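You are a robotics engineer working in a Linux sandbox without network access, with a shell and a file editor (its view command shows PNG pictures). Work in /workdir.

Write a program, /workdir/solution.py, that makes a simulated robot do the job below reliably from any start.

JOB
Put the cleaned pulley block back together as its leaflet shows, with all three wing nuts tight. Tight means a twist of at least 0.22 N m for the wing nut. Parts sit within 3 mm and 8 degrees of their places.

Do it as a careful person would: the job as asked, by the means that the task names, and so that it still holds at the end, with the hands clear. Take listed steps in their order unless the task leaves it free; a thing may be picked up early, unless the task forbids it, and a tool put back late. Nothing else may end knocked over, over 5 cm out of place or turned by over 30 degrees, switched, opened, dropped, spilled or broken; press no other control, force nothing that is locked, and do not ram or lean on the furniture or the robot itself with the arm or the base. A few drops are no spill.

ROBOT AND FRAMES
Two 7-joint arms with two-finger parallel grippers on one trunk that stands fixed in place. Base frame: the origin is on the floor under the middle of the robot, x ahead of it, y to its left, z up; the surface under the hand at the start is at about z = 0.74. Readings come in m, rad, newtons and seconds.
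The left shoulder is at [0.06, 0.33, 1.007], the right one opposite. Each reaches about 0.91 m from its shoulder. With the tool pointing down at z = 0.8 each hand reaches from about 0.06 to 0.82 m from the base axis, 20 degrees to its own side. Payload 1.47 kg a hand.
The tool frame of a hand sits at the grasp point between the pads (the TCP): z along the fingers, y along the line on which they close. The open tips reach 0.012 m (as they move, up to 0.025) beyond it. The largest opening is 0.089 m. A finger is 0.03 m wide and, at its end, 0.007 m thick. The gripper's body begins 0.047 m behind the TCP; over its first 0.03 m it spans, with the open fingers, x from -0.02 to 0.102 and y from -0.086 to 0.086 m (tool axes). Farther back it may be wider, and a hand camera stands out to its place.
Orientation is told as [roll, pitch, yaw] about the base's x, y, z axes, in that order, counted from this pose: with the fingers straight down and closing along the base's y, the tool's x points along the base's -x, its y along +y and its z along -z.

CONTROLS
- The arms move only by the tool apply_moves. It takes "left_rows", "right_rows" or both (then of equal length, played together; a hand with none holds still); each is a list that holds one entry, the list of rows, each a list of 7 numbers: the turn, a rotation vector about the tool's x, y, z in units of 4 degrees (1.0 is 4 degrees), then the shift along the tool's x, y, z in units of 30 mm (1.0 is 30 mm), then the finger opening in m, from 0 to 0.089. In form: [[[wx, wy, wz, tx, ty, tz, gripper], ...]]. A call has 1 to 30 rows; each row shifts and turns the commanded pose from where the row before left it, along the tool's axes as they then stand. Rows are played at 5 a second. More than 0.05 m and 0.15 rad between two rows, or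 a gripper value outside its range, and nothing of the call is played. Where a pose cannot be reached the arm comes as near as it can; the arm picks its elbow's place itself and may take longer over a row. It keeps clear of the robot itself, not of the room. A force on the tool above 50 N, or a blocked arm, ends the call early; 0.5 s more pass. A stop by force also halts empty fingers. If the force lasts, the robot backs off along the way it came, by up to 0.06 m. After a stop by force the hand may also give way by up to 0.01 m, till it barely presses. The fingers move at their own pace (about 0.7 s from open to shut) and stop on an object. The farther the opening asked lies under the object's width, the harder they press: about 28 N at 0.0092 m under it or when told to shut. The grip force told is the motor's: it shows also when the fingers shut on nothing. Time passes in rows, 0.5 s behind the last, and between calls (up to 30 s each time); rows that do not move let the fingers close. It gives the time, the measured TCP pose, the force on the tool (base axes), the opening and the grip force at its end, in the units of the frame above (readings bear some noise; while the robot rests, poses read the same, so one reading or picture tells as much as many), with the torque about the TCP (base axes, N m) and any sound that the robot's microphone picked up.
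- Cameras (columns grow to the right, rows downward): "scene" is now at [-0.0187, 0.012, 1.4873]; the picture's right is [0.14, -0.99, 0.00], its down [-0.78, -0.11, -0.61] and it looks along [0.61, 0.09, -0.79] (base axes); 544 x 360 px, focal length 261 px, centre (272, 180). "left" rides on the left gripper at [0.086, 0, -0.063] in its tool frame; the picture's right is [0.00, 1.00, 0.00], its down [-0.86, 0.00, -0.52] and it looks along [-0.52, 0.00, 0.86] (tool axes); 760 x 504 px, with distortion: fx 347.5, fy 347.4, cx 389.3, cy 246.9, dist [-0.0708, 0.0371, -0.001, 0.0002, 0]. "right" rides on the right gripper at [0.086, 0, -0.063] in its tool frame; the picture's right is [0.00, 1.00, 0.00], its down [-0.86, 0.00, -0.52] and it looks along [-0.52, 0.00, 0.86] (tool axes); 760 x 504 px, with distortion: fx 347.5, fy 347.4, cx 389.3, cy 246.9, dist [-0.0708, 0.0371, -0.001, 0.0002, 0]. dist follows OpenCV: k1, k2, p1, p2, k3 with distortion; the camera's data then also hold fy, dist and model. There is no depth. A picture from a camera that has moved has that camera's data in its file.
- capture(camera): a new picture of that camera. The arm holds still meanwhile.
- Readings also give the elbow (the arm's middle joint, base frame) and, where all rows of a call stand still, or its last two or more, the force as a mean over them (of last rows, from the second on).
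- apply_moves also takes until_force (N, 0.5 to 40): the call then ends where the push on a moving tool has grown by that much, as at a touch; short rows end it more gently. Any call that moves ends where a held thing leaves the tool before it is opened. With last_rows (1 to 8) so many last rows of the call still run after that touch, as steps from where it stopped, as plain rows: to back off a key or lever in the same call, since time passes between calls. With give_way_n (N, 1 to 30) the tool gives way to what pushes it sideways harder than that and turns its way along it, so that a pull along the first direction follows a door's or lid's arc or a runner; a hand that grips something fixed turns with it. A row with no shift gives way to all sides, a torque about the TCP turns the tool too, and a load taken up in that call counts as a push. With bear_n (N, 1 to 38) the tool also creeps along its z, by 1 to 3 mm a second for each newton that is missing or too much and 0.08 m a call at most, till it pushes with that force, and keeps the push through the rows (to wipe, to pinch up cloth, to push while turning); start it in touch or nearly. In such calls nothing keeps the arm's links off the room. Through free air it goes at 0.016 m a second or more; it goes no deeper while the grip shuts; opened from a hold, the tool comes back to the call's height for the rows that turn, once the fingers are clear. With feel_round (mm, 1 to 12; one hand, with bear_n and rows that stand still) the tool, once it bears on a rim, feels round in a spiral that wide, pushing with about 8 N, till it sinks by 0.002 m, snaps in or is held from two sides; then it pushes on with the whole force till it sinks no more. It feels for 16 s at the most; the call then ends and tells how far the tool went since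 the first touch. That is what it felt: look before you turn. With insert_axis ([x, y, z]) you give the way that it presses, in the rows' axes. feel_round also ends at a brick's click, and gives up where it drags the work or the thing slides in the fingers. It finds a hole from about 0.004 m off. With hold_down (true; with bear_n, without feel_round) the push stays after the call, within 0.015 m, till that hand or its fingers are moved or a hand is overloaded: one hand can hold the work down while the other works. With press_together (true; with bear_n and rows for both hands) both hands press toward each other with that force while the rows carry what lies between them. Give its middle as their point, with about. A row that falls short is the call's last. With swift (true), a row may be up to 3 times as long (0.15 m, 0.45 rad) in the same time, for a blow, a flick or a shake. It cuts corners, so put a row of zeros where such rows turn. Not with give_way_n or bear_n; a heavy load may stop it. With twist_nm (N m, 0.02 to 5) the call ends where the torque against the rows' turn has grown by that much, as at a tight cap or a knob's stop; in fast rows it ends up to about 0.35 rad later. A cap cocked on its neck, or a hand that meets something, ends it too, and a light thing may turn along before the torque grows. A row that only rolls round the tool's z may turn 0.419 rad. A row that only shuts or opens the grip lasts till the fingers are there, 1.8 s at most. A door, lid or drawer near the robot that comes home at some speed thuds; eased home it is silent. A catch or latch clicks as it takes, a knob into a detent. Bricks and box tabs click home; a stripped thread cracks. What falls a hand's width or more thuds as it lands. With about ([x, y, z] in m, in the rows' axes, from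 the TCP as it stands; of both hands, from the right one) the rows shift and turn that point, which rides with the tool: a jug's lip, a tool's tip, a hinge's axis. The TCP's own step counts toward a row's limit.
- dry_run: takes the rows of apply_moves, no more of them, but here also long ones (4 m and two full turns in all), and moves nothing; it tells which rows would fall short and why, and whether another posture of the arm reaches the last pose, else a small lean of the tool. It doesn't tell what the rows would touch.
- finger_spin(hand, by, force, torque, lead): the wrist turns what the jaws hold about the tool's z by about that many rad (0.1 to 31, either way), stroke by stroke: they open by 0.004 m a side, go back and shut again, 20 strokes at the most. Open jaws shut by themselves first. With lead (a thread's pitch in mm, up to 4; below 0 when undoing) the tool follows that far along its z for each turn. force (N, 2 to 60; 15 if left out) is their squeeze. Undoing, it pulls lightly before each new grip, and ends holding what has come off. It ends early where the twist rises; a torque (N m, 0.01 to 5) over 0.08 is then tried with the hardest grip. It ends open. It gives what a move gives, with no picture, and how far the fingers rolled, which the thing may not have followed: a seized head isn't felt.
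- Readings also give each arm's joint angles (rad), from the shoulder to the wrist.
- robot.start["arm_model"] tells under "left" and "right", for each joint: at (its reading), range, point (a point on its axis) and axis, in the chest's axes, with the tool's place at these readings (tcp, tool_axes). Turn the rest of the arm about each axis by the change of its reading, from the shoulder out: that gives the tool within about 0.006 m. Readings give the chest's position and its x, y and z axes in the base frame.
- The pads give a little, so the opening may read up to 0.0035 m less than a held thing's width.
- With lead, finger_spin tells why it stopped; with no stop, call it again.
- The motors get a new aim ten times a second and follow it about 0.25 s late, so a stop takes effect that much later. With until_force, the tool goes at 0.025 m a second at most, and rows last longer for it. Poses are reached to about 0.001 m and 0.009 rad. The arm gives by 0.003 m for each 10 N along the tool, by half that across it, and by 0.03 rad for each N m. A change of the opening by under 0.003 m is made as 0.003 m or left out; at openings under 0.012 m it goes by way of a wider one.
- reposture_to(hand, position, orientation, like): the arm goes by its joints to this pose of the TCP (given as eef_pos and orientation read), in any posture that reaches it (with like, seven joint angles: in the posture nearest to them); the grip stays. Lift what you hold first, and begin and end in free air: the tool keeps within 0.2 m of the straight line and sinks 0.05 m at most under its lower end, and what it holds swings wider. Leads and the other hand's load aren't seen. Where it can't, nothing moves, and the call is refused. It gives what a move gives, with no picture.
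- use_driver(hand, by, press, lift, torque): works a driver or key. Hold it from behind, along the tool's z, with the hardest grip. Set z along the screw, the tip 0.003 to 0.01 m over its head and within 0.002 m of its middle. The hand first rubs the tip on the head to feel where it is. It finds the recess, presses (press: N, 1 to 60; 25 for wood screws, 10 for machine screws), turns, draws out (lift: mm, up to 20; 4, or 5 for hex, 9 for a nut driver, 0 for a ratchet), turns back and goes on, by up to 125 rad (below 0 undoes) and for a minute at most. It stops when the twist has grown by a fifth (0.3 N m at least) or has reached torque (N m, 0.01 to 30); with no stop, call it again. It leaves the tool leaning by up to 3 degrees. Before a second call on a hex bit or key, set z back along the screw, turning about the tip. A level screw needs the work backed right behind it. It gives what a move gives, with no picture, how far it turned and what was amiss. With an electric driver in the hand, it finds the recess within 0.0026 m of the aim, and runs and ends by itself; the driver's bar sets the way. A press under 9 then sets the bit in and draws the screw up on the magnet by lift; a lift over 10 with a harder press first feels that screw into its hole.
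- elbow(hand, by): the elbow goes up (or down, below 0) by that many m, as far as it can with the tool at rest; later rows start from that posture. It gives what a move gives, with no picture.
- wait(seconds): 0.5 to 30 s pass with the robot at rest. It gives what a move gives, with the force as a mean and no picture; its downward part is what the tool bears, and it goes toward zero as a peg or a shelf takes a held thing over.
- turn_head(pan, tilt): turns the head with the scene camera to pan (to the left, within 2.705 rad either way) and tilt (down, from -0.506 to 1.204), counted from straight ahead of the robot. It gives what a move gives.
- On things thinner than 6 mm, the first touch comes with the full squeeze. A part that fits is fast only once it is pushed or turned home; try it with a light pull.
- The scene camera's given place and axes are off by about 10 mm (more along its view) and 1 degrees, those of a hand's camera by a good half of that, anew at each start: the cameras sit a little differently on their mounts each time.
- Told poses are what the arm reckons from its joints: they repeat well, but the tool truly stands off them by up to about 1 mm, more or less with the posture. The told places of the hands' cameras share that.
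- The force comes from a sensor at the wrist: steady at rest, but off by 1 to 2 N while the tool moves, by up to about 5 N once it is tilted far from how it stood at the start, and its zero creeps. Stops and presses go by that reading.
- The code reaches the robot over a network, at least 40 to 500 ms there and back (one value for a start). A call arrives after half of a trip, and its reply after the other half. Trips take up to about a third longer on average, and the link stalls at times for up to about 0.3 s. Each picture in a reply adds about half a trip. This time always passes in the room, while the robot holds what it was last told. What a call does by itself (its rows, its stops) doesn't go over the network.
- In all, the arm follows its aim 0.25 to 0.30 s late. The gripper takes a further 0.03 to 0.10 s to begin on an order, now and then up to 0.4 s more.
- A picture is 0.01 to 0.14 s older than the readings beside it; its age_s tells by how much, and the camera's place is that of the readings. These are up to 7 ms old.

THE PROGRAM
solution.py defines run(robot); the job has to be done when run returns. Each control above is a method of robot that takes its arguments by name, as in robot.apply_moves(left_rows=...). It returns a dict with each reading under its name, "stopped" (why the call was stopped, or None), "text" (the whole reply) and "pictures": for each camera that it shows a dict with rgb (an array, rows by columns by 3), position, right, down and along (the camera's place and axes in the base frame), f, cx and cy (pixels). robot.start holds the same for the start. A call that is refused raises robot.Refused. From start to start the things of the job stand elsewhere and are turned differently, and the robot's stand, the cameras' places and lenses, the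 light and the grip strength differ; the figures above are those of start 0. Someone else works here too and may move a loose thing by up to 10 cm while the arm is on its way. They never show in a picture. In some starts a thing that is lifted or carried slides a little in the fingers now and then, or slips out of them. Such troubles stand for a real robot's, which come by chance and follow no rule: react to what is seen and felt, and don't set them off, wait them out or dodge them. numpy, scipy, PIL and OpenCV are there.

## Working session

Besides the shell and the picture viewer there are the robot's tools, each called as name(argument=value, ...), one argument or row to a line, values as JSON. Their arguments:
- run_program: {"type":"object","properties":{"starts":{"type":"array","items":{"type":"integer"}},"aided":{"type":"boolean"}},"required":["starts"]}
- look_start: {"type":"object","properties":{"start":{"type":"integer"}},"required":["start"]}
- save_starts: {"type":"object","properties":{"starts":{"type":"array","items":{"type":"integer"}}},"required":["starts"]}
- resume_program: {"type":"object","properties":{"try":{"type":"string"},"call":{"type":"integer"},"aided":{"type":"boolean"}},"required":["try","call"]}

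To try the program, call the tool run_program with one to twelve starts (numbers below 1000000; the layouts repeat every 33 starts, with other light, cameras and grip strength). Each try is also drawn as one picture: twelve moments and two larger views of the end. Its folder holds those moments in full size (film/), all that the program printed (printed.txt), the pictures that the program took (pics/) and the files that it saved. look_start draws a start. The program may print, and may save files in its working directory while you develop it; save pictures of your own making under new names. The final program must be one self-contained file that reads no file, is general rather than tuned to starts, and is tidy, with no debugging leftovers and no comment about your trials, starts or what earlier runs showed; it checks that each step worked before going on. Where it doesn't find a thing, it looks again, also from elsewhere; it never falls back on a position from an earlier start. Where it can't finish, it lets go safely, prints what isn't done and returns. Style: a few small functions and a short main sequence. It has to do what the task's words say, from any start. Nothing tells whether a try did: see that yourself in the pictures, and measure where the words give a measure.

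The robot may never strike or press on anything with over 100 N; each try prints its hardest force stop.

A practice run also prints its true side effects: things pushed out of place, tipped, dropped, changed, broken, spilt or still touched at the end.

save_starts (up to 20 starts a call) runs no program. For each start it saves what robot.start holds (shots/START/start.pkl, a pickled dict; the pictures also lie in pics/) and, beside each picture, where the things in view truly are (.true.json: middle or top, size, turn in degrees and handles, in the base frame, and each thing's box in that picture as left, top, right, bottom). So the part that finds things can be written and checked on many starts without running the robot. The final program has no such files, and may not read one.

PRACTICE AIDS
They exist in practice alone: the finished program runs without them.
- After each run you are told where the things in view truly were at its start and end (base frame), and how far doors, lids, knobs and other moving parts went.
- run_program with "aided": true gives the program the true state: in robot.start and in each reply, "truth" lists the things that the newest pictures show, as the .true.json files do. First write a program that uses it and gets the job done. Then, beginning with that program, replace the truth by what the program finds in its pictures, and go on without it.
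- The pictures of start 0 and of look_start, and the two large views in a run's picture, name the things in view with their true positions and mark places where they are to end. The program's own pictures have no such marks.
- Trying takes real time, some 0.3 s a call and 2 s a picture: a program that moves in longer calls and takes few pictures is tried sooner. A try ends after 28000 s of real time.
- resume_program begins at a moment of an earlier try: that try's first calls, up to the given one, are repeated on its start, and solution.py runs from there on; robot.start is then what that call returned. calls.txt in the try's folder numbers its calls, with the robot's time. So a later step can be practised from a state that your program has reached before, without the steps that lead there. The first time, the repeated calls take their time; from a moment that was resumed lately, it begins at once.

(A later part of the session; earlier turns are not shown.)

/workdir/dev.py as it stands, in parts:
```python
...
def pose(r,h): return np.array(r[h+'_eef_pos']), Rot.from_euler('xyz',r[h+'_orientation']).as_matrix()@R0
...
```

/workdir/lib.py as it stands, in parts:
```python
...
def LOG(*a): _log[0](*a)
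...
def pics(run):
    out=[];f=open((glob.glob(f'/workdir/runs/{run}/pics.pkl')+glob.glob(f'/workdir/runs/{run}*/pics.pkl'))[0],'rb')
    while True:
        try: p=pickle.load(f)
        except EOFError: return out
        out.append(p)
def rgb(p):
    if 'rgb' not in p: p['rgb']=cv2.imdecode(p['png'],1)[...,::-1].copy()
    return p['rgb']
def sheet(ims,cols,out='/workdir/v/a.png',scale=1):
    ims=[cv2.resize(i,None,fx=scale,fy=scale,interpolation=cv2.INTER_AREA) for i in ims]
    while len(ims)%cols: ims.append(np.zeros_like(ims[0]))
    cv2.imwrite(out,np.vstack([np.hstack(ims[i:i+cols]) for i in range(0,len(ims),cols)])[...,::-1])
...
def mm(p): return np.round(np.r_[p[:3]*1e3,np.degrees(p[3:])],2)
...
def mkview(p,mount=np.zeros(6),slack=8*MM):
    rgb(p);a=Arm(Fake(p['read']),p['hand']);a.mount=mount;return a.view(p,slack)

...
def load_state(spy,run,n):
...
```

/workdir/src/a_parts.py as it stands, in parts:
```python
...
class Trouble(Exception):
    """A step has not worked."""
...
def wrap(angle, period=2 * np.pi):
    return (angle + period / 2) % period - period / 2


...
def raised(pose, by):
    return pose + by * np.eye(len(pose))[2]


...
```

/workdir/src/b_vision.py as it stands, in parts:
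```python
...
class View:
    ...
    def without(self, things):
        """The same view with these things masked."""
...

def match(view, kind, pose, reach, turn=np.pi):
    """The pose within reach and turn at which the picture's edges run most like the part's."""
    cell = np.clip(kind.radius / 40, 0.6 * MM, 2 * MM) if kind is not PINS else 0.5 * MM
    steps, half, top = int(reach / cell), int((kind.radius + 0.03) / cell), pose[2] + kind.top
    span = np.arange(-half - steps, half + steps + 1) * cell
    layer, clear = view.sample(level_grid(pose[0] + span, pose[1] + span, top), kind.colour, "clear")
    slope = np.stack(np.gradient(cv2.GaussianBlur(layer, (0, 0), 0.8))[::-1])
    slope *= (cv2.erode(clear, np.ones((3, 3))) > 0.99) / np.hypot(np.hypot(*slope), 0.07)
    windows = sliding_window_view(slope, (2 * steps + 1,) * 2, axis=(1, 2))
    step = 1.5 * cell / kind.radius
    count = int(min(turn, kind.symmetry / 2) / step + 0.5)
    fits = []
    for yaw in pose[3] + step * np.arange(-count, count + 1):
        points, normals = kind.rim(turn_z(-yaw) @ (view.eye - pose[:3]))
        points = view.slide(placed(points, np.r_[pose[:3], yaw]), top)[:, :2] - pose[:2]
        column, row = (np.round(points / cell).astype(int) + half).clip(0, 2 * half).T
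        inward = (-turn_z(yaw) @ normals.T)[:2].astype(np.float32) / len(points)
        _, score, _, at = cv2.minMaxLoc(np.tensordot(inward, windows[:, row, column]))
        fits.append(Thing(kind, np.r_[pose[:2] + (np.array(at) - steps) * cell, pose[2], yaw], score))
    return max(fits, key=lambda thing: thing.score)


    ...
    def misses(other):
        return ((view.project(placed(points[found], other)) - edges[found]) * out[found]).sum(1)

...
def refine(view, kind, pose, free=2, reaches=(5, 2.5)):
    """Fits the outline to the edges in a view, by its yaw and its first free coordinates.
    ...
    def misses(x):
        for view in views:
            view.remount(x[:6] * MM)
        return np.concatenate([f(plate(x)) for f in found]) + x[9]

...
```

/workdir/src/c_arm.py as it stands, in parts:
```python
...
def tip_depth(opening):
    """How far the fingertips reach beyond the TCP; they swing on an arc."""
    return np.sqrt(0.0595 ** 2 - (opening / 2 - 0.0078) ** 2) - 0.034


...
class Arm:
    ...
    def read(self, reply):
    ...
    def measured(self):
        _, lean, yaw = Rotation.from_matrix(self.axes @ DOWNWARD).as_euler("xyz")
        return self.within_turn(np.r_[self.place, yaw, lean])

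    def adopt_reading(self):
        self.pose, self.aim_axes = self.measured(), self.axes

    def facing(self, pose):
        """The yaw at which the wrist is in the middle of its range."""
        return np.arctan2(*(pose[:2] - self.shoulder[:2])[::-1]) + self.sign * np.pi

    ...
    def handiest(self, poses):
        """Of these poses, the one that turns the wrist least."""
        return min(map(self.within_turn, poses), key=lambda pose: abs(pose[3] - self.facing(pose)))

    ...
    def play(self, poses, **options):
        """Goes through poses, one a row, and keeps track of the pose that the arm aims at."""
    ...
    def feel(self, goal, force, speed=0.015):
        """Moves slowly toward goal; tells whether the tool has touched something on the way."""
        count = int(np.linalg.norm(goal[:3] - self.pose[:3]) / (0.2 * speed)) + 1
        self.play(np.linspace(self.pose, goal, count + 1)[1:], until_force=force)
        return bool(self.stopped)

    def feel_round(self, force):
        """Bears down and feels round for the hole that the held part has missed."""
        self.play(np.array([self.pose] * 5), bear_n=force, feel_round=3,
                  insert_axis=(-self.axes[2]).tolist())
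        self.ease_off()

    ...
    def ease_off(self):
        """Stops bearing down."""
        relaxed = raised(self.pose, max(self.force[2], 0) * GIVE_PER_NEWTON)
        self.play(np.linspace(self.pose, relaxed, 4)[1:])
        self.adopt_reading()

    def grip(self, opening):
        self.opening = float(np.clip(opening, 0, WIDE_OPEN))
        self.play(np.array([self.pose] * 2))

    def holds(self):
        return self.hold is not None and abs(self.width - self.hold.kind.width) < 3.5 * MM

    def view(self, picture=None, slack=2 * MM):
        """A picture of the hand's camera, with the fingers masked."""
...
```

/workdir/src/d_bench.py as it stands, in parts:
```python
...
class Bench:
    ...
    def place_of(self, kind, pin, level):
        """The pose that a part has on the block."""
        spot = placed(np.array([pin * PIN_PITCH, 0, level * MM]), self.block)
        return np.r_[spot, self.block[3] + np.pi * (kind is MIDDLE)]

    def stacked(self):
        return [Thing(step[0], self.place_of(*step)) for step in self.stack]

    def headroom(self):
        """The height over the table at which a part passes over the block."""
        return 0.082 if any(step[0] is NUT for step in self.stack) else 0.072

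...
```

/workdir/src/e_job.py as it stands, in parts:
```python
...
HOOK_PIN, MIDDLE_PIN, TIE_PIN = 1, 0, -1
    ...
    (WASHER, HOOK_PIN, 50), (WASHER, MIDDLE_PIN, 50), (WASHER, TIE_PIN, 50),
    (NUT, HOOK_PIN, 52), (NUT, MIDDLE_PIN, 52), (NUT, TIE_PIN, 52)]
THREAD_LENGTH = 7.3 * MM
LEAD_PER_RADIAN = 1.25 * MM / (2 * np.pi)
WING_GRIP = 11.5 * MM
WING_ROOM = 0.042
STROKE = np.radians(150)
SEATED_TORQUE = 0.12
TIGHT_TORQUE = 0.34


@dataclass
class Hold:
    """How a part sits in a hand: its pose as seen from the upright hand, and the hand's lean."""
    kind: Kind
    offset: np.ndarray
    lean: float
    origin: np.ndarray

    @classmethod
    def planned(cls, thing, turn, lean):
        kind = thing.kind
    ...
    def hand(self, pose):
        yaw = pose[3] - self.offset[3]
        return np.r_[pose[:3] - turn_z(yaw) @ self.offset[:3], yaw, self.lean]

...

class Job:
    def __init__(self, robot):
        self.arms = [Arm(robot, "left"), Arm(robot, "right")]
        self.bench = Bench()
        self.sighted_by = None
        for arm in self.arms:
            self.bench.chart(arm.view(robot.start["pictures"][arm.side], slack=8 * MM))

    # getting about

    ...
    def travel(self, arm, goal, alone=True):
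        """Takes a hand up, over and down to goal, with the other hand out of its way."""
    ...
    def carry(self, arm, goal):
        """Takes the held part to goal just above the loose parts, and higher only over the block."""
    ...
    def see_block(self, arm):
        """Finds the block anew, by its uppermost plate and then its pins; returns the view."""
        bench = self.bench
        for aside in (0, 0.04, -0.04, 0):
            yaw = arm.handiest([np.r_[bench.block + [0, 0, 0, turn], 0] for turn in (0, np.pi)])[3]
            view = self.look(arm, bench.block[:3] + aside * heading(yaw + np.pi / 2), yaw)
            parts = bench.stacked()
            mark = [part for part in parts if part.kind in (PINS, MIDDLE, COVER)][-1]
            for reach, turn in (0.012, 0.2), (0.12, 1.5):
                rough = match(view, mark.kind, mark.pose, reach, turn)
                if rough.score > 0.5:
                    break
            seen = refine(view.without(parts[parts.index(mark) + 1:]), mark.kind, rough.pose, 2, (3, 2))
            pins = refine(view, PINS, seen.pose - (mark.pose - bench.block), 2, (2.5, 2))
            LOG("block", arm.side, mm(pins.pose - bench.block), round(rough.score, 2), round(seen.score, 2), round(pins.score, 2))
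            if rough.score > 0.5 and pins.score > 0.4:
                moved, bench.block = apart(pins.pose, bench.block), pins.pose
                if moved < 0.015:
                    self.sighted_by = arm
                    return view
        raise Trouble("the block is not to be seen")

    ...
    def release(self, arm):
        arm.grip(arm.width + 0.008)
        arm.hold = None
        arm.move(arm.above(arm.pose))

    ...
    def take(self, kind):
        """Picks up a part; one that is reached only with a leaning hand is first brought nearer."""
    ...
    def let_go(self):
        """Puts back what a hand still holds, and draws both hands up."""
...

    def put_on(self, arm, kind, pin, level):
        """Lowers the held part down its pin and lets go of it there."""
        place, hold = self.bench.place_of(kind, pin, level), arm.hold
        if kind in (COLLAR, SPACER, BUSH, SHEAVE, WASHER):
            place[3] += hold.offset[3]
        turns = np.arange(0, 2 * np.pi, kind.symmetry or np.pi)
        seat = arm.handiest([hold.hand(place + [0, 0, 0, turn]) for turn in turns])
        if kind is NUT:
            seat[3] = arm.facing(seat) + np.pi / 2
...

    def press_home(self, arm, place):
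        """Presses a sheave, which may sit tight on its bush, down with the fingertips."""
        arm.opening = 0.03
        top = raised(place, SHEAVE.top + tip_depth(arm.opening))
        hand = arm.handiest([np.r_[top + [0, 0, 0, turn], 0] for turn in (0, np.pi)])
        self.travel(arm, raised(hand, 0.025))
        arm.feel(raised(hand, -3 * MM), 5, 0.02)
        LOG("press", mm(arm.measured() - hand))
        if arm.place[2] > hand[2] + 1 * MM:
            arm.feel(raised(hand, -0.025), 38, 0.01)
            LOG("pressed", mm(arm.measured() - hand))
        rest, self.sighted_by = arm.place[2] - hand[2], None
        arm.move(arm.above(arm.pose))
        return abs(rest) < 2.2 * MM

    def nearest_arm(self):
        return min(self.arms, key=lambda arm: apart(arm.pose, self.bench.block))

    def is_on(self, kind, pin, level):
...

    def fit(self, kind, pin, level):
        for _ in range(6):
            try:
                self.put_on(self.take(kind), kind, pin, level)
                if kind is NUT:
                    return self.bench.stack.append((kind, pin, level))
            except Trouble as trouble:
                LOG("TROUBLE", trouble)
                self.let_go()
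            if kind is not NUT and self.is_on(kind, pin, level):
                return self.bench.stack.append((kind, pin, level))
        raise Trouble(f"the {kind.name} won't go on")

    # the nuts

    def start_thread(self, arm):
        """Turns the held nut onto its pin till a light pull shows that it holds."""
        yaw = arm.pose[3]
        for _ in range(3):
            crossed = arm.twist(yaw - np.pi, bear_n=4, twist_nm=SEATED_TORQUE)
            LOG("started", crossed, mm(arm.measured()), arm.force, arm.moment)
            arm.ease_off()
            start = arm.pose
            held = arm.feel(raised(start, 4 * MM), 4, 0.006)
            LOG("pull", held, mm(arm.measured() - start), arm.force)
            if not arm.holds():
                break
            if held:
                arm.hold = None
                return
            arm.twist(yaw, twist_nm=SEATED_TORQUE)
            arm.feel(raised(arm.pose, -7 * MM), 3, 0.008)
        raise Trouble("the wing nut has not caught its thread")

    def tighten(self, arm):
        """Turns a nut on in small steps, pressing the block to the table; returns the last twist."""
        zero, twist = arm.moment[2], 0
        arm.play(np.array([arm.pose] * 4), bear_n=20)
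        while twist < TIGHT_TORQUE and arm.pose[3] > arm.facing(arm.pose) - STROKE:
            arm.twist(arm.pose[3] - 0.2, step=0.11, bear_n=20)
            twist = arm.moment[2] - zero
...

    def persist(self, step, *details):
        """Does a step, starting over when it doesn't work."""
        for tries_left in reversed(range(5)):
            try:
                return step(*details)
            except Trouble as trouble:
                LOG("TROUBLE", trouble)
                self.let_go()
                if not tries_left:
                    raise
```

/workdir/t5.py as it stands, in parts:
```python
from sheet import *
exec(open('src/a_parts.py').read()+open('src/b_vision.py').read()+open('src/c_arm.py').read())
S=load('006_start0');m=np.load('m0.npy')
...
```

resume_program(
  try="015_start4",
  call=293,
)

```text
start 4: the program ran to its end; ended at 1387 s after 273 calls; force stops 0; side effects: none; picture: runs/022_start4/film.png
truly, at the start (base frame, m): red pinned cheek plate middle [0.659, 0.122, 0.77], turned 82.0 degrees; grooved sheave middle [0.486, 0.238, 0.748], turned -81.0 degrees; brass bush middle [0.668, -0.067, 0.749], turned -88.0 degrees; tall black spacer middle [0.73, 0.216, 0.749], turned 161.0 degrees; short silver collar middle [0.442, -0.105, 0.746], turned -141.0 degrees; grooved sheave middle [0.494, 0.343, 0.748], turned -170.0 degrees; brass bush middle [0.707, 0.271, 0.749], turned 23.0 degrees; tall black spacer middle [0.557, -0.019, 0.749], turned -116.0 degrees; short silver collar middle [0.684, -0.109, 0.746], turned -145.0 degrees; yellow hook middle [0.648, 0.413, 0.748], turned -78.0 degrees; grey middle plate middle [0.694, -0.28, 0.756], turned -93.0 degrees; red cover plate middle [0.784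, -0.273, 0.756], turned -93.0 degrees; wide washer middle [0.742, 0.107, 0.756], turned -75.0 degrees; wide washer middle [0.757, 0.054, 0.756], turned -75.0 degrees; wide washer middle [0.772, 0.001, 0.756], turned -75.0 degrees; wing nut middle [0.596, -0.131, 0.749], turned -163.0 degrees
truly, at the end (base frame, m): red pinned cheek plate middle [0.43, 0.018, 0.77], turned 162.0 degrees; yellow hook middle [0.346, 0.045, 0.765], turned -16.0 degrees; grey middle plate middle [0.46, 0.009, 0.765], turned -18.0 degrees; red cover plate middle [0.431, 0.018, 0.787], turned 162.0 degrees; wide washer middle [0.378, 0.035, 0.791], turned -94.0 degrees; wide washer middle [0.43, 0.018, 0.791], turned -95.0 degrees; wide washer middle [0.483, 0.001, 0.791], turned -125.0 degrees; wing nut middle [0.378, 0.035, 0.801], turned 64.0 degrees; wing nut middle [0.483, 0.001, 0.801], turned 156.0 degrees; wing nut middle [0.43, 0.018, 0.801], turned 53.0 degrees; rusty size seventeen socket middle [0.565, -0.42, 0.754], turned -90.0 degrees; rusty size twenty-four socket middle [0.565, -0.485, 0.758], turned -90.0 degrees; rusty size fourteen socket middle [0.565, -0.55, 0.753], turned -90.0 degrees; rusty size nineteen socket middle [0.63, -0.42, 0.755], turned -90.0 degrees; rusty size twelve socket middle [0.63, -0.485, 0.752], turned -90.0 degrees; red banana plug middle [0.402, 0.658, 0.747], turned 176.0 degrees
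```

```bash
cd /workdir && ./lg 022_start4 | cut -c1-150
```

```text
[295] locate wing nut 0.74 0.95 0.83 [ 596.45 -130.74  740.     17.45] True
[297] hover wing nut right 0.0 0.86 [ 0.  -0.6  0.   0. ]
[299] gripped 0.0152 [ 0.08 -0.57 -0.38  0.06  0.  ]
[302] seat wing nut True [ 0.5  -0.14  7.3  -0.22 -0.29] [0.1 1.3 0.5]
[303] started False [ 363.93   14.78  825.32 -221.8     0.11] [-1.3  0.   4.7] [-0.24  0.04  0.02]
[305] pull True [0.   0.   0.   0.11 0.  ] [-0.3  1.3 -0.4]
[309] block right [ 0.06  0.35  0.   -0.16] 0.59 0.21 0.61
[309] STATE nut t 813.7
[311] block right [0.07 0.02 0.   0.52] 0.59 0.96 0.56
[315] stroke 6.3 0.0032 [ 0.2  0.8 -0.1] [-0.11  0.08  0.02]
[319] stroke 5.67 0.0032 [ 0.1  1.5 -0.3] [-0.14  0.05  0.03]
[323] stroke 5.05 0.0032 [-0.3  1.2  0. ] [-0.16  0.04  0.02]
[327] stroke 4.42 0.0032 [0.7 0.7 0.2] [-0.19  0.07  0.02]
[331] stroke 3.8 0.0032 [1.2 1.  0.1] [-0.17  0.04 -0.02]
[335] stroke 3.17 0.0032 [-0.2  1.4  0.3] [-0.14  0.04  0.01]
[339] stroke 2.55 0.0032 [0.3 0.3 3.1] [-0.19  0.07  0.03]
[343] stroke 1.92 0.0032 [0.3 1.3 2.2] [-0.15  0.06  0.02]
[347] stroke 1.3 0.0032 [-0.3  1.4  0. ] [-0.17  0.01  0.01]
[351] stroke 0.67 0.0032 [0.1 1.1 0. ] [-0.16  0.03 -0.01]
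[355] stroke 0.05 0.0032 [-0.1  1.3  0. ] [-0.14  0.03  0.  ]
[361] twist 0.41 [365.82  18.16 828.07 -90.07   0.11] [-2.  -2.6 18.8] 0.0036
[363] stroke -0.12 0.0032 [3.  2.2 2.8] [ 0.02  0.   -0.06]
[368] block right [1.9  4.49 0.   2.08] 0.63 0.98 0.92
[368] STATE tight t 945.0
[370] locate wing nut 0.74 0.95 0.84 [ 535.58 -144.93  740.     42.28] True
[372] hover wing nut right 0.0 0.85 [0. 0. 0. 0.]
[374] gripped 0.0152 [ 0.09 -0.35 -0.34  0.04  0.11]
[377] seat wing nut True [ 0.53  0.04  7.2  -0.04  0.  ] [0.  0.6 0.2]
[378] started False [ 421.06   17.12  825.26 -226.39    0.  ] [-1.1 -0.4  4.2] [-0.23  0.08  0.03]
[380] pull True [ 0.  0.  0. -0.  0.] [ 0.3  0.9 -0.7]
[384] block right [ 0.14 -0.35  0.   -0.08] 0.61 1.0 0.89
[384] STATE nut t 981.8
[386] block right [-7.13  0.59  0.    0.24] 0.6 0.0 0.27
[388] block right [-0.32  0.4   0.    0.06] 0.64 0.86 0.67
[392] stroke 6.3 0.0032 [0.4 0.9 0.1] [-0.22 -0.04  0.03]
[396] stroke 5.67 0.0032 [ 1.3 -1.2  0.4] [-0.22  0.11  0.04]
[400] stroke 5.05 0.0032 [-0.4  1.4 -0.2] [-0.17  0.01 -0.01]
[404] stroke 4.42 0.0032 [ 0.7  0.9 -0.2] [-0.17  0.09  0.03]
[408] stroke 3.8 0.0032 [ 0.7  1.3 -0.3] [-0.18  0.11  0.02]
[412] stroke 3.17 0.0032 [ 2.8  2.1 -0.1] [-0.17  0.01  0.02]
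[416] stroke 2.55 0.0032 [ 0.1 -0.6  0.7] [-0.17  0.08 -0.02]
[420] stroke 1.92 0.0032 [ 2.2 -2.2  0.5] [-0.18  0.08  0.03]
[424] stroke 1.3 0.0032 [ 1.6 -2.1  0.7] [-0.2   0.12  0.02]
[428] stroke 0.67 0.0032 [ 2.3  0.1 -0.1] [-0.22  0.02  0.02]
[432] stroke 0.05 0.0032 [2.4 0.2 0.1] [-0.34 -0.03  0.01]
[438] twist 0.25 [421.76  18.29 828.38 -97.69   0.4 ] [-4.8 -4.8 18.6] 0.0032
[439] twist 0.34 [ 422.46   18.59  828.58 -109.21    0.29] [-3.1 -5.2 18.2] 0.0036
[441] stroke -0.17 0.0032 [2.2 1.5 3.2] [-0.17  0.01 -0.1 ]
[446] block right [ 1.35  0.25  0.   -4.29] 0.62 0.97 0.96
[446] STATE tight t 1113.0
[449] block left [ 0.06 -0.74  0.    0.06] 0.64 1.0 0.87
[451] locate wing nut 0.74 0.95 0.86 [585.78  16.81 740.    -9.22] True
[453] hover wing nut left 0.0 0.89 [0.  0.6 0.  0. ]
[455] gripped 0.0152 [-0.38  0.1   0.33  0.07  0.  ]
[458] seat wing nut True [ 0.71  0.44  7.1  -0.17 -0.17] [-0.2  0.5  0.8]
[459] started False [477.3   13.51 826.03  52.83  -0.11] [2.3 0.4 1.8] [-0.01  0.    0.01]
[461] pull True [-1.    0.5  -0.1   0.    0.06] [0.5 0.7 0.3]
[465] block left [-0.97  0.59  0.    0.49] 0.62 0.45 0.83
[465] STATE nut t 1162.7
[469] block left [-0.03  0.27  0.    0.05] 0.63 0.47 0.83
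[473] stroke 6.3 0.0032 [-0.2  0.4  0.5] [-0.04 -0.06  0.02]
[477] stroke 5.67 0.0032 [1.9 0.7 0.3] [-0.05 -0.11  0.01]
[481] stroke 5.05 0.0032 [-0.1  0.9  0.1] [-0.01 -0.05  0.03]
[485] stroke 4.42 0.0032 [-0.5  0.4  0.2] [-0.01 -0.14  0.  ]
[489] stroke 3.8 0.0032 [0.1 0.5 0.2] [-0.04 -0.05 -0.02]
[493] stroke 3.17 0.0032 [-0.2  0.5  0.6] [-0.05 -0.06  0.  ]
[497] stroke 2.55 0.0032 [-0.8  1.   3.2] [-0.04 -0.03  0.03]
[501] stroke 1.92 0.0032 [-0.7  1.1  0.4] [-0.09 -0.05  0.03]
[505] stroke 1.3 0.0032 [-0.3  1.2  0.1] [-0.08 -0.06 -0.02]
[509] stroke 0.67 0.0032 [-0.4  0.9  0.7] [-0.06 -0.06 -0.03]
[513] stroke 0.05 0.0032 [-0.6  1.2  2.8] [-0.02 -0.04  0.03]
[519] twist 0.49 [478.43  10.19 828.03 169.19   0.29] [-3.   2.6 17.3] 0.0036
[521] stroke -0.17 0.0032 [ 3.2 -2.4  3.3] [-0.19 -0.36 -0.08]
[525] block left [ 2.67 -0.36  0.   -4.03] 0.62 0.96 0.95
[525] STATE tight t 1295.7
[527] block left [0.1  0.16 0.   0.01] 0.62 1.0 0.93
[532] twist 0.38 [369.9   24.08 828.51  72.42   0.06] [-7.   6.5 19.4] 0.0036
[534] stroke -0.03 0.0032 [ 1.6 -1.7  1.5] [-0.03 -0.12 -0.03]
[538] block left [ 0.75 -0.83  0.   -0.46] 0.63 1.0 0.94
[540] block left [-0.21  0.09  0.    0.13] 0.62 1.0 0.85
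[545] twist 0.45 [427.15  14.83 828.48  57.81   0.11] [-2.   2.6 15.6] 0.0036
[547] stroke -0.03 0.0032 [ 3.7 -1.6  1.8] [-0.18 -0.11  0.01]
[551] block left [ 2.7  -1.69  0.   -4.32] 0.63 0.6 0.83
[553] block left [ 0.07 -0.03  0.   -0.06] 0.64 1.0 0.95
[558] twist 0.43 [482.89   0.24 828.87 155.04   0.52] [-3.8  0.5 16.8] 0.0036
[560] stroke -0.03 0.0032 [ 1.  -2.8  3.3] [-0.14 -0.22 -0.09]
[564] block left [ 3.72  1.91  0.   -5.16] 0.61 0.61 0.89
```

```bash
cd /workdir && cut -c1-300 runs/022_start4/log.txt | sed -e 's/q \[.*\] t/t/' | grep -E '^\[(35[7-9]|36[0-4]|43[4-9]|44[0-2]|51[5-9]|52[0-2]|53[0-5]|54[3-8]|55[6-9]|56[01])\]    ' | cut -c1-200; cat > t13.py <<'E'
from lib import *
P=pics('022_start4')
sheet([rgb([p for p in P if p['n']==n][0])[0:400,230:560] for n in (309,386,465,564)],4,scale=1.2)
E
python t13.py
```

```text
[357]     apply r 8  [0.3638, 0.0147, 0.8286] [0.0, -0.1, -41.4] F [0.4, 1.6, -0.5] M [-0.23, 0.07, 0.0] w 0.042 0.0 t 923.1 
[358]     apply r 2  [0.3629, 0.0155, 0.8284] [-0.1, 0.0, -41.3] F [-0.1, 1.1, -0.1] M [-0.19, 0.07, 0.02] w 0.0032 25.1 t 924.9 
[359]     apply r 8 {'twist_nm': 0.12} [0.364, 0.0145, 0.8281] [-0.2, -0.1, -79.5] F [0.3, -0.1, 0.8] M [-0.32, 0.09, -0.14] w 0.0032 25.1 t 926.5 stopped in row 3 (right hand): the torque grew by the
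[360]     apply r 4 {'bear_n': 20} [0.365, 0.0176, 0.8283] [0.3, 0.2, -79.3] F [-2.2, -1.7, 17.3] M [-0.34, 0.12, -0.12] w 0.0032 25.3 t 928.3 
[361]     apply r 2 {'bear_n': 20} [0.3652, 0.0182, 0.8279] [0.2, 0.1, -90.1] F [-2.0, -2.6, 18.8] M [-0.4, 0.08, 0.27] w 0.0036 25.1 t 929.7 
[362]     apply r 1  [0.3653, 0.0185, 0.8279] [0.1, 0.0, -89.5] F [-1.8, -1.6, 18.3] M [-0.23, 0.14, -0.13] w 0.0032 25.7 t 930.9 
[363]     apply r 3  [0.3653, 0.018, 0.8278] [0.0, 0.2, -89.4] F [3.0, 2.2, 2.8] M [0.02, 0.0, -0.06] w 0.0032 24.8 t 932.5 
[364]     apply r 2  [0.3653, 0.018, 0.8278] [0.0, 0.2, -89.4] F [0.1, 1.4, -0.2] M [-0.2, 0.03, 0.0] w 0.042 0.1 t 934.6 
[434]     apply r 8  [0.4195, 0.0168, 0.8283] [0.0, 0.2, -45.9] F [0.6, 1.1, 0.1] M [-0.15, 0.12, 0.01] w 0.042 0.1 t 1090.7 
[435]     apply r 2  [0.4196, 0.0173, 0.8284] [-0.1, 0.2, -46.1] F [-0.3, 0.7, 0.0] M [-0.15, 0.06, -0.01] w 0.0032 25.4 t 1092.1 
[436]     apply r 8 {'twist_nm': 0.12} [0.4202, 0.017, 0.8283] [-0.1, 0.2, -86.8] F [-0.6, 0.3, 0.4] M [-0.17, 0.05, -0.07] w 0.0032 26.1 t 1093.7 stopped in row 4 (right hand): the torque grew by the
[437]     apply r 4 {'bear_n': 20} [0.4209, 0.0184, 0.8284] [0.1, 0.3, -86.8] F [-6.6, -6.0, 20.1] M [-0.41, 0.23, -0.01] w 0.0032 25.4 t 1095.6 
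[438]     apply r 2 {'bear_n': 20} [0.4212, 0.0185, 0.8283] [0.2, 0.4, -97.7] F [-4.8, -4.8, 18.6] M [-0.32, 0.2, 0.18] w 0.0032 25.3 t 1097.0 
[439]     apply r 2 {'bear_n': 20} [0.4219, 0.0188, 0.8285] [0.0, 0.3, -109.2] F [-3.1, -5.2, 18.2] M [-0.18, 0.16, 0.27] w 0.0036 25.5 t 1098.5 
[440]     apply r 1  [0.4219, 0.019, 0.8284] [0.0, 0.2, -108.6] F [-3.4, -4.1, 18.9] M [-0.35, 0.17, -0.16] w 0.0032 25.2 t 1099.7 
[441]     apply r 3  [0.4219, 0.019, 0.8284] [0.0, 0.4, -108.5] F [2.2, 1.5, 3.2] M [-0.17, 0.01, -0.1] w 0.0032 25.4 t 1101.3 
[442]     apply r 2  [0.4202, 0.0179, 0.8252] [-0.3, -0.3, -107.9] F [-0.1, 1.6, 0.1] M [-0.23, 0.01, -0.01] w 0.042 0.1 t 1103.3 
[515]     apply l 8  [0.4755, 0.0144, 0.8278] [-0.1, -0.2, -127.1] F [-0.2, 0.7, 0.1] M [-0.09, -0.02, -0.01] w 0.042 0.0 t 1278.4 
[516]     apply l 2  [0.4754, 0.0143, 0.8279] [0.0, -0.2, -127.4] F [-0.1, 0.6, 0.3] M [-0.1, -0.07, -0.03] w 0.0032 25.1 t 1280.3 
[517]     apply l 8 {'twist_nm': 0.12} [0.4753, 0.0147, 0.8278] [-0.2, -0.1, 179.9] F [-1.0, 2.2, 0.7] M [-0.08, -0.06, -0.15] w 0.0032 25.5 t 1282.2 stopped in row 4 (left hand): the torque grew by t
[518]     apply l 4 {'bear_n': 20} [0.4757, 0.0141, 0.8277] [-0.1, -0.2, 179.8] F [-9.0, 8.5, 20.3] M [0.07, 0.18, -0.17] w 0.0032 24.9 t 1284.1 
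[519]     apply l 2 {'bear_n': 20} [0.478, 0.0106, 0.8277] [0.3, 0.3, 169.2] F [-3.0, 2.6, 17.3] M [-0.02, 0.06, 0.34] w 0.0036 25.1 t 1285.8 
[520]     apply l 1  [0.4781, 0.0104, 0.8276] [0.0, 0.4, 169.8] F [-3.0, 2.1, 17.0] M [-0.07, -0.08, -0.17] w 0.0032 25.1 t 1287.0 
[521]     apply l 3  [0.4781, 0.0108, 0.8277] [0.1, 0.3, 170.1] F [3.2, -2.4, 3.3] M [-0.19, -0.36, -0.08] w 0.0032 25.3 t 1288.6 
[522]     apply l 2  [0.4752, 0.0138, 0.8229] [-0.3, -0.3, 170.5] F [-0.3, 0.6, 0.0] M [-0.08, -0.05, 0.0] w 0.042 0.0 t 1290.5 
[530]     apply l 2  [0.3689, 0.0251, 0.8283] [0.1, 0.0, 82.7] F [-0.5, 0.4, -0.1] M [-0.05, -0.07, -0.01] w 0.0032 25.8 t 1308.8 
[531]     apply l 4 {'bear_n': 20} [0.369, 0.0249, 0.8282] [0.1, 0.0, 82.7] F [-7.4, 7.7, 19.6] M [0.1, 0.08, -0.01] w 0.0032 25.6 t 1310.8 
[532]     apply l 2 {'bear_n': 20} [0.3694, 0.0247, 0.8282] [0.1, 0.1, 72.4] F [-7.0, 6.5, 19.4] M [0.13, 0.09, 0.37] w 0.0036 24.8 t 1312.3 
[533]     apply l 1  [0.3694, 0.0247, 0.8282] [-0.1, 0.1, 72.9] F [-5.2, 5.5, 18.0] M [0.09, 0.05, -0.04] w 0.0032 25.4 t 1313.6 
[534]     apply l 3  [0.3694, 0.0247, 0.8282] [-0.2, 0.1, 72.9] F [1.6, -1.7, 1.5] M [-0.03, -0.12, -0.03] w 0.0032 24.9 t 1315.2 
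[535]     apply l 2  [0.3689, 0.0252, 0.8266] [0.0, -0.3, 72.9] F [-0.5, 0.4, -0.1] M [-0.05, -0.06, -0.01] w 0.042 0.1 t 1316.8 
[543]     apply l 2  [0.4234, 0.0174, 0.8283] [-0.1, 0.0, 68.4] F [0.0, 0.7, 0.1] M [-0.1, -0.06, -0.04] w 0.0032 24.8 t 1338.6 
[544]     apply l 4 {'bear_n': 20} [0.4236, 0.0172, 0.8282] [-0.2, -0.1, 68.4] F [-9.0, 8.1, 22.1] M [0.13, 0.1, -0.05] w 0.0032 25.2 t 1340.4 
[545]     apply l 2 {'bear_n': 20} [0.4266, 0.0154, 0.8282] [-0.3, 0.1, 57.8] F [-2.0, 2.6, 15.6] M [-0.07, -0.03, 0.41] w 0.0036 25.4 t 1341.9 
[546]     apply l 1  [0.4266, 0.0153, 0.8282] [-0.3, 0.0, 58.2] F [-2.0, 3.4, 15.9] M [-0.03, -0.01, 0.01] w 0.0032 25.4 t 1343.2 
[547]     apply l 3  [0.4266, 0.0154, 0.8282] [-0.3, 0.1, 58.3] F [3.7, -1.6, 1.8] M [-0.18, -0.11, 0.01] w 0.0032 24.9 t 1344.8 
[548]     apply l 2  [0.4236, 0.0171, 0.825] [0.5, -0.1, 58.3] F [-0.4, 0.7, 0.1] M [-0.08, -0.06, 0.0] w 0.042 0.0 t 1346.6 
[556]     apply l 2  [0.4803, 0.004, 0.8285] [0.0, 0.0, 165.7] F [-0.4, -0.2, 0.0] M [-0.1, -0.04, -0.08] w 0.0032 25.9 t 1365.9 
[557]     apply l 4 {'bear_n': 20} [0.4804, 0.0038, 0.8285] [0.0, 0.0, 165.7] F [-10.1, 7.6, 22.0] M [0.12, 0.2, -0.1] w 0.0032 25.5 t 1367.7 
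[558]     apply l 2 {'bear_n': 20} [0.4824, 0.0008, 0.8286] [0.1, 0.5, 155.0] F [-3.8, 0.5, 16.8] M [-0.04, 0.1, 0.35] w 0.0036 25.1 t 1369.2 
[559]     apply l 1  [0.4825, 0.0007, 0.8285] [0.1, 0.5, 155.7] F [-5.0, 2.2, 17.8] M [-0.01, 0.04, -0.14] w 0.0032 24.9 t 1370.5 
[560]     apply l 3  [0.4826, 0.0009, 0.8286] [0.1, 0.5, 155.8] F [1.0, -2.8, 3.3] M [-0.14, -0.22, -0.09] w 0.0032 25.6 t 1372.2 
[561]     apply l 2  [0.4802, 0.0044, 0.8248] [-0.1, -0.2, 155.8] F [-0.4, 0.7, 0.2] M [-0.09, -0.06, 0.0] w 0.042 0.1 t 1374.1 
```

View /workdir/v/a.png

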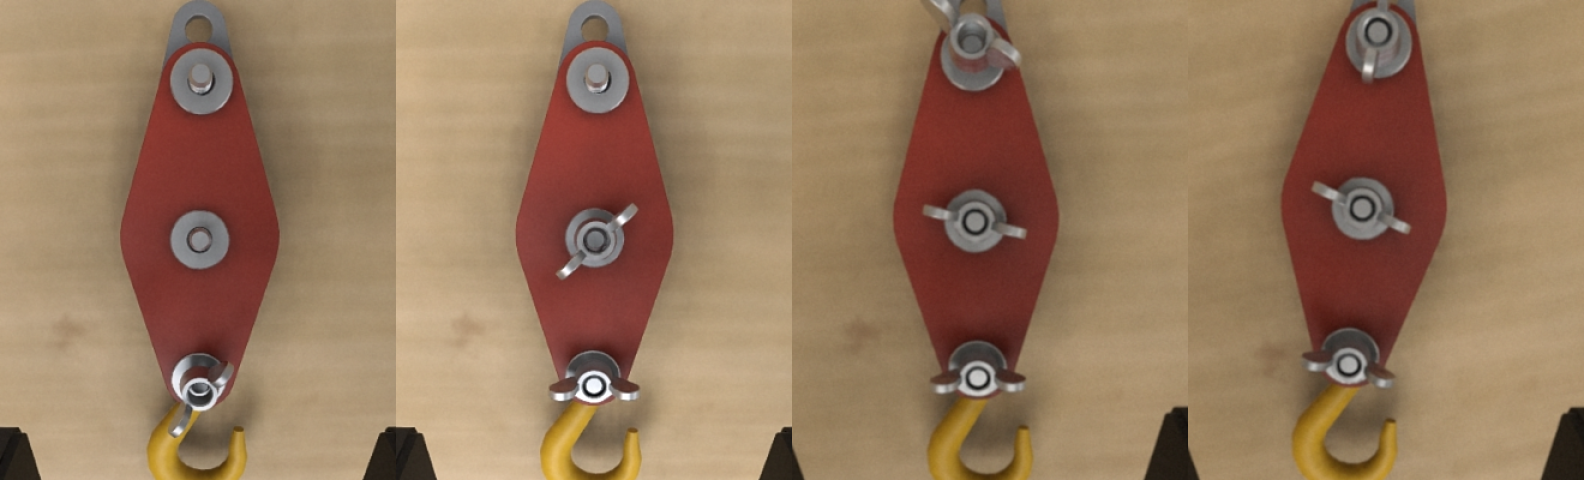

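```bash
cd /workdir && grep -E '^\[14[2-4]\]' runs/015_start9/log.txt | cut -c1-260; python - <<'E'
f='src/e_job.py';s=open(f).read()
a=s.index('    def fit(');b=s.index('    def persist(')
s=s[:a]+'''    def fit(self, kind, pin, level):
        for _ in range(8):
            try:
                self.put_on(self.take(kind), kind, pin, level)
            except Trouble as trouble:
                LOG("TROUBLE", trouble)
                self.let_go()
            if self.is_on(kind, pin, level):
                return self.bench.stack.append((kind, pin, level))
        raise Trouble(f"the {kind.name} won't go on")

    # the nuts

    def start_nut(self, pin):
        """Turns a nut onto its pin till a light pull shows that it holds."""
        arm = self.take(NUT)
        self.lower_onto(arm, NUT, pin, NUT_LEVEL)
        yaw = arm.pose[3]
        for _ in range(3):
            crossed = arm.twist(yaw - np.pi, bear_n=4, twist_nm=SEATED_TORQUE)
            LOG("started", crossed, mm(arm.measured()), arm.force, arm.moment)
            arm.ease_off()
            held = arm.feel(raised(arm.pose, 4 * MM), 4, 0.006)
            if not arm.holds():
                break
            if held:
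                self.bench.stack.append((NUT, pin, NUT_LEVEL))
                self.nuts[pin] = Nut(arm.pose[3] - self.bench.block[3], THREAD_LEFT)
                return self.release(arm)
            arm.twist(yaw, twist_nm=SEATED_TORQUE)
            arm.feel(raised(arm.pose, -7 * MM), 3, 0.008)
        raise Trouble("the wing nut has not caught its thread")

    def tighten(self, arm, zero):
        """Turns a nut on in small steps, pressing the block to the table; returns the last twist."""
        force, twist = 20, 0
        arm.play(np.array([arm.pose] * 4), bear_n=force)
        while twist < TIGHT_TORQUE and arm.pose[3] > arm.facing(arm.pose) - np.radians(150):
            arm.twist(arm.pose[3] - 0.17, step=0.1, bear_n=force)
            force, twist = min(force + 3, 38), arm.moment[2] - zero
            LOG("twist", round(twist, 2), mm(arm.measured()), arm.force, arm.width)
        arm.ease_off()
        return twist

    def screw_down(self, pin):
        """Runs a nut down by its wings, half a turn at a time, till it is tight."""
        arm, nut, bench = self.nearest_arm(), self.nuts[pin], self.bench
        self.see_block(arm)
        seat = raised(bench.place_of(NUT, pin, NUT_LEVEL)[:3], WING_GRIP + tip_depth(4 * MM))
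        facing, arm.opening = arm.facing(seat), WING_ROOM
        yaw = facing + wrap(bench.block[3] + nut.wings - facing, np.pi)
        self.travel(arm, np.r_[raised(seat, nut.height + 0.015), yaw, 0])
        if arm.feel(raised(arm.pose, -0.015), 5, 0.024):
            raise Trouble("the fingers have met something beside the wing nut")
        for _ in range(22):
            start, zero = arm.pose[3], arm.moment[2]
            arm.grip(0)
            if not 2 * MM < arm.width < 6 * MM:
                arm.grip(WING_ROOM)
                nut.wings += np.pi / 3
                raise Trouble("the jaws have not closed on the wings")
            if nut.twist >= SEATED_TORQUE or arm.twist(facing - np.pi / 2, 0.6 * MM, twist_nm=SEATED_TORQUE):
                nut.twist = self.tighten(arm, zero)
                seat[:2] = arm.place[:2]
            wings = arm.pose[3]
            nut.height = max(nut.height - (start - wings) * LEAD_PER_RADIAN, 0)
            LOG("stroke", round(nut.height * 1e3, 2), arm.width, arm.force, arm.moment)
            arm.grip(WING_ROOM)
            if nut.twist >= TIGHT_TORQUE:
                arm.adopt_reading()
                self.see_block(arm)
            nut.wings = wings - bench.block[3]
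            if nut.twist >= TIGHT_TORQUE:
                return
            arm.play(np.linspace(arm.pose, np.r_[raised(seat, nut.height), wings + np.pi, 0], 9)[1:])
        raise Trouble("the wing nut does not get tight")

'''+s[b:]
a=s.index('    def put_on(');b=s.index('    def press_home(')
s=s[:a]+'''    def lower_onto(self, arm, kind, pin, level):
        """Lowers the held part down its pin, feeling round if it misses."""
        place, hold = self.bench.place_of(kind, pin, level), arm.hold
        place[3] += 0 if kind.symmetry else hold.offset[3]
        turns = np.arange(0, 2 * np.pi, kind.symmetry or np.pi)
        seat = arm.handiest([hold.hand(place + [0, 0, 0, turn]) for turn in turns])
        if kind is NUT:
            seat[3] = arm.facing(seat) + np.pi / 2
        over = raised(seat, self.bench.headroom() - level * MM)
        self.carry(arm, over)
        self.sighted_by = None
        slack = {SHEAVE: 16 * MM, NUT: 9 * MM}.get(kind, 4 * MM - min(kind.tips, 0))
        arm.feel(raised(seat, PIN_HEIGHT + 3 * MM - level * MM), 4, 0.02)
        for force in (10, 30 if kind is SHEAVE else 10):
            if arm.place[2] > seat[2] + slack and arm.holds():
                arm.feel(np.r_[arm.pose[:2], seat[2] - 4 * MM, seat[3:]], 4.5, 0.018)
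                LOG("seat", kind.name, bool(arm.stopped), mm(arm.measured() - seat), arm.force)
            if arm.place[2] > seat[2] + slack and arm.holds():
                arm.feel_round(force)
                LOG("felt round", mm(arm.measured() - seat), arm.force)
        if not arm.holds() or not -2.5 * MM < arm.place[2] - seat[2] < slack:
            if arm.feel(np.r_[arm.pose[:2], over[2:]], 8, 0.02) and arm.holds():
                self.release(arm)
            raise Trouble(f"the {kind.name} has not gone down its pin")

'''+s[b:]
s=s.replace('''                self.put_on(self.take(kind), kind, pin, level)
''','''                arm = self.take(kind)
                self.lower_onto(arm, kind, pin, level)
                self.release(arm)
''')
s=s.replace(''',
    (NUT, HOOK_PIN, 52), (NUT, MIDDLE_PIN, 52), (NUT, TIE_PIN, 52)]
THREAD_LENGTH = 7.3 * MM''',''']
NUT_LEVEL = 52
THREAD_LEFT = 6.5 * MM''').replace("STROKE = np.radians(150)\n","").replace("TIGHT_TORQUE = 0.34","TIGHT_TORQUE = 0.32")
s=s.replace('''class Job:
''','''@dataclass
class Nut:
    """A nut on its pin: the yaw of its wings on the block, its height over its seat, its twist."""
    wings: float
    height: float
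    twist: float = 0.0


class Job:
''').replace("        self.sighted_by = None\n        for arm in self.arms:","        self.sighted_by, self.nuts = None, {}\n        for arm in self.arms:")
s=s.replace('''            for reach, turn in (0.012, 0.2), (0.12, 1.5):
                rough = match(view, mark.kind, mark.pose, reach, turn)
                if rough.score > 0.5:
                    break
            seen = refine(view.without(parts[parts.index(mark) + 1:]), mark.kind, rough.pose, 2, (3, 2))
''','''            open_view = view.without(parts[parts.index(mark) + 1:] if mark.kind is not PINS else [])
            rough = match(open_view, mark.kind, mark.pose, 0.012, 0.2)
            if rough.score < 0.55:
                rough = match(view, mark.kind, mark.pose, 0.12, 1.5)
            seen = refine(open_view, mark.kind, rough.pose, 2, (4, 2.5))
''').replace("if rough.score > 0.5 and pins.score > 0.4:","if rough.score > 0.55 and pins.score > 0.4:")
open(f,'w').write(s)
f='src/b_vision.py';s=open(f).read()
s=s.replace('''    slope *= (cv2.erode(clear, np.ones((3, 3))) > 0.99) / np.hypot(np.hypot(*slope), 0.07)
    windows = sliding_window_view(slope, (2 * steps + 1,) * 2, axis=(1, 2))
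''','''    clear = (cv2.erode(clear, np.ones((3, 3))) > 0.99).astype(np.float32)
    slope *= clear / np.hypot(np.hypot(*slope), 0.07)
    windows = sliding_window_view(np.array([*slope, clear]), (2 * steps + 1,) * 2, axis=(1, 2))
''').replace('''        _, score, _, at = cv2.minMaxLoc(np.tensordot(inward, windows[:, row, column]))
''','''        samples = windows[:, row, column]
        scores = np.tensordot(inward, samples[:2]) / np.maximum(samples[2].mean(0), least_seen)
        _, score, _, at = cv2.minMaxLoc(scores)
''').replace("def match(view, kind, pose, reach, turn=np.pi):","def match(view, kind, pose, reach, turn=np.pi, least_seen=1.0):")
open(f,'w').write(s)
f='src/e_job.py';s=open(f).read()
s=s.replace("match(open_view, mark.kind, mark.pose, 0.012, 0.2)","match(open_view, mark.kind, mark.pose, 0.012, 0.2, least_seen=0.3)")
open(f,'w').write(s)
E
cat > t14.py <<'E'
from lib import *
import re
for run in sys.argv[1:]:
    L=open(f'runs/{run}/log.txt').read();P={p['n']:p for p in pics(run)}
    S=[int(n) for n in re.findall(r'\[(\d+)\] STATE',L)]
    out=[]
    for n,side in re.findall(r'\[(\d+)\] block (\w+)',L):
        n=int(n)
        job=load_state(None,run,max([s for s in S if s<n] or S[:1]))
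        B=job.bench;arm=[a for a in job.arms if a.side==side][0]
        v=mkview(P[n],arm.mount,2*MM);parts=B.stacked()
        mark=[t for t in parts if t.kind in(PINS,MIDDLE,COVER)][-1]
        ov=v.without(parts[parts.index(mark)+1:] if mark.kind is not PINS else [])
        r=match(ov,mark.kind,mark.pose,0.012,0.2,0.3);s=refine(ov,mark.kind,r.pose,2,(4,2.5));p=refine(v,PINS,s.pose-(mark.pose-B.block),2,(2.5,2))
        out.append(f'{n} {mark.kind.name[:3]} {mm(p.pose-B.block)[[0,1,3]].round(1)} {mm(p.pose-s.pose+mark.pose-B.block)[[0,1,3]].round(1)} {r.score:.2f} {s.score:.2f} {p.score:.2f}')
    print('\n'.join(out[-17:]))
E
python t14.py 022_start4 015_start0
```

```text
[142]     apply l 2  [0.7321, 0.328, 0.7673] [-0.1, 0.0, -99.4] F [-0.1, 0.1, 0.3] M [0.02, 0.05, -0.01] w 0.024 27.9 q [0.12, 0.95, -0.19, 1.21, 0.18, 1.0, 1.32] t 363.2 
[142] gripped 0.024 [-0.31  0.62  0.57  0.04 -0.  ]
[143]     apply l 30  [0.551, 0.071, 0.8342] [-0.1, -0.1, 68.5] F [0.1, 0.4, -0.2] M [-0.06, 0.02, 0.0] w 0.0 22.9 q [0.03, 0.49, 0.51, 1.85, -0.31, 0.87, -1.25] t 370.4 stopped in row 30 (left hand): the held thing left the tool; the commanded  heard=thud
[143] TROUBLE the left arm has not got where it was sent
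[144]     apply l 2  [0.5512, 0.071, 0.8344] [-0.1, -0.1, 68.5] F [0.1, 0.3, -0.1] M [-0.05, 0.02, -0.01] w 0.008 0.1 q [0.03, 0.49, 0.51, 1.85, -0.31, 0.87, -1.25] t 372.0 
309 cov [-0. -0. -0.] [ 0.3  0.2 -0.6] 0.98 1.00 0.61
311 cov [ 0.1  0.1 -0.1] [ 0.3  0.3 -0.6] 0.98 0.95 0.61
368 cov [2.  4.5 2.6] [-0.5 -0.1  0.1] 0.97 1.00 0.92
384 cov [ 0.2 -0.3 -0.1] [-0.5 -0.1  0. ] 0.98 1.00 0.89
386 cov [-0.  0.  0.] [-0.6 -0.1  0.1] 0.98 1.00 0.92
388 cov [-0.3  0.4  0. ] [-0.3  0.3 -0.1] 0.98 0.92 0.68
446 cov [ 1.   0.7 -4.2] [-0.4 -0.   0.1] 0.95 0.97 0.96
449 cov [ 0.1 -0.8  0. ] [-0.7  0.1  0. ] 0.98 1.00 0.88
465 cov [-0.9 -0.1  0.6] [-0.5  0.1  0.1] 0.98 0.99 0.83
469 cov [-0.   0.3  0.1] [-0.6  0.1  0.2] 0.97 0.99 0.83
525 cov [ 2.6 -0.1 -4. ] [-0.4  0.2  0.2] 0.96 0.96 0.95
527 cov [0.1 0.2 0. ] [-0.5  0.2  0.1] 0.98 1.00 0.92
538 cov [ 0.8 -0.7 -0.4] [-0.4  0.1  0.1] 0.97 1.00 0.93
540 cov [ 0.6 -0.6 -0.3] [-0.5  0.1  0.2] 0.98 1.00 0.85
551 cov [ 3.3 -2.3 -4.6] [-0.4  0.1  0.2] 0.96 0.96 0.83
553 cov [ 3.4 -2.3 -4.7] [-0.4  0.1  0. ] 0.95 0.95 0.95
564 cov [ 7.1 -0.4 -9.9] [-0.4  0.2  0.2] 0.83 0.79 0.89
139 pin [-0.9 -0.   0.1] [-0.1  0.   0. ] 0.94 0.74 0.67
153 pin [-0.5 -0.1 -0. ] [-0.2  0.  -0. ] 0.96 0.80 0.73
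156 pin [-1.2 -0.3  0. ] [-0. -0. -0.] 0.95 0.71 0.71
170 pin [-1.6 -0.4 -0. ] [-0.  0.  0.] 0.91 0.74 0.74
196 mid [ 0.6  0.3 -0.4] [-0.1  0.3 -0.1] 0.79 0.74 0.58
199 mid [ 0.8  0.2 -0.4] [-0.1 -0.   0.1] 0.77 0.79 0.63
224 mid [ 1.   0.6 -0.6] [-0.   0.5  0.1] 0.86 0.78 0.60
237 mid [ 0.1 -0.4 -0.1] [-0.1 -0.1  0.2] 0.75 0.81 0.62
254 mid [0.1 0.7 0. ] [0.  0.1 0. ] 0.99 0.84 0.64
262 mid [-1.  -1.   0.4] [-0.3  0.2 -0. ] 0.91 0.95 0.57
278 mid [-0.8 -1.5  0.2] [-0.4  0.  -0.1] 0.92 0.96 0.58
280 mid [-0.8 -0.6 -0. ] [-0.1  0.8 -0.4] 0.95 1.00 0.80
295 mid [12.   4.   7.4] [0. 0. 0.] 0.18 0.00 0.00
299 cov [ 1.2  0.8 -0.1] [-0.   0.2 -0.1] 0.94 0.78 0.90
315 cov [1.1 0.8 0. ] [-0.   0.3  0. ] 0.72 0.71 0.82
330 cov [-0.  -0.3  0. ] [-0.5  0.7 -0.4] 0.82 0.54 0.85
344 cov [ 4.8  1.1 -0.5] [-0.8  0.1 -0.1] 0.75 0.34 0.00
```

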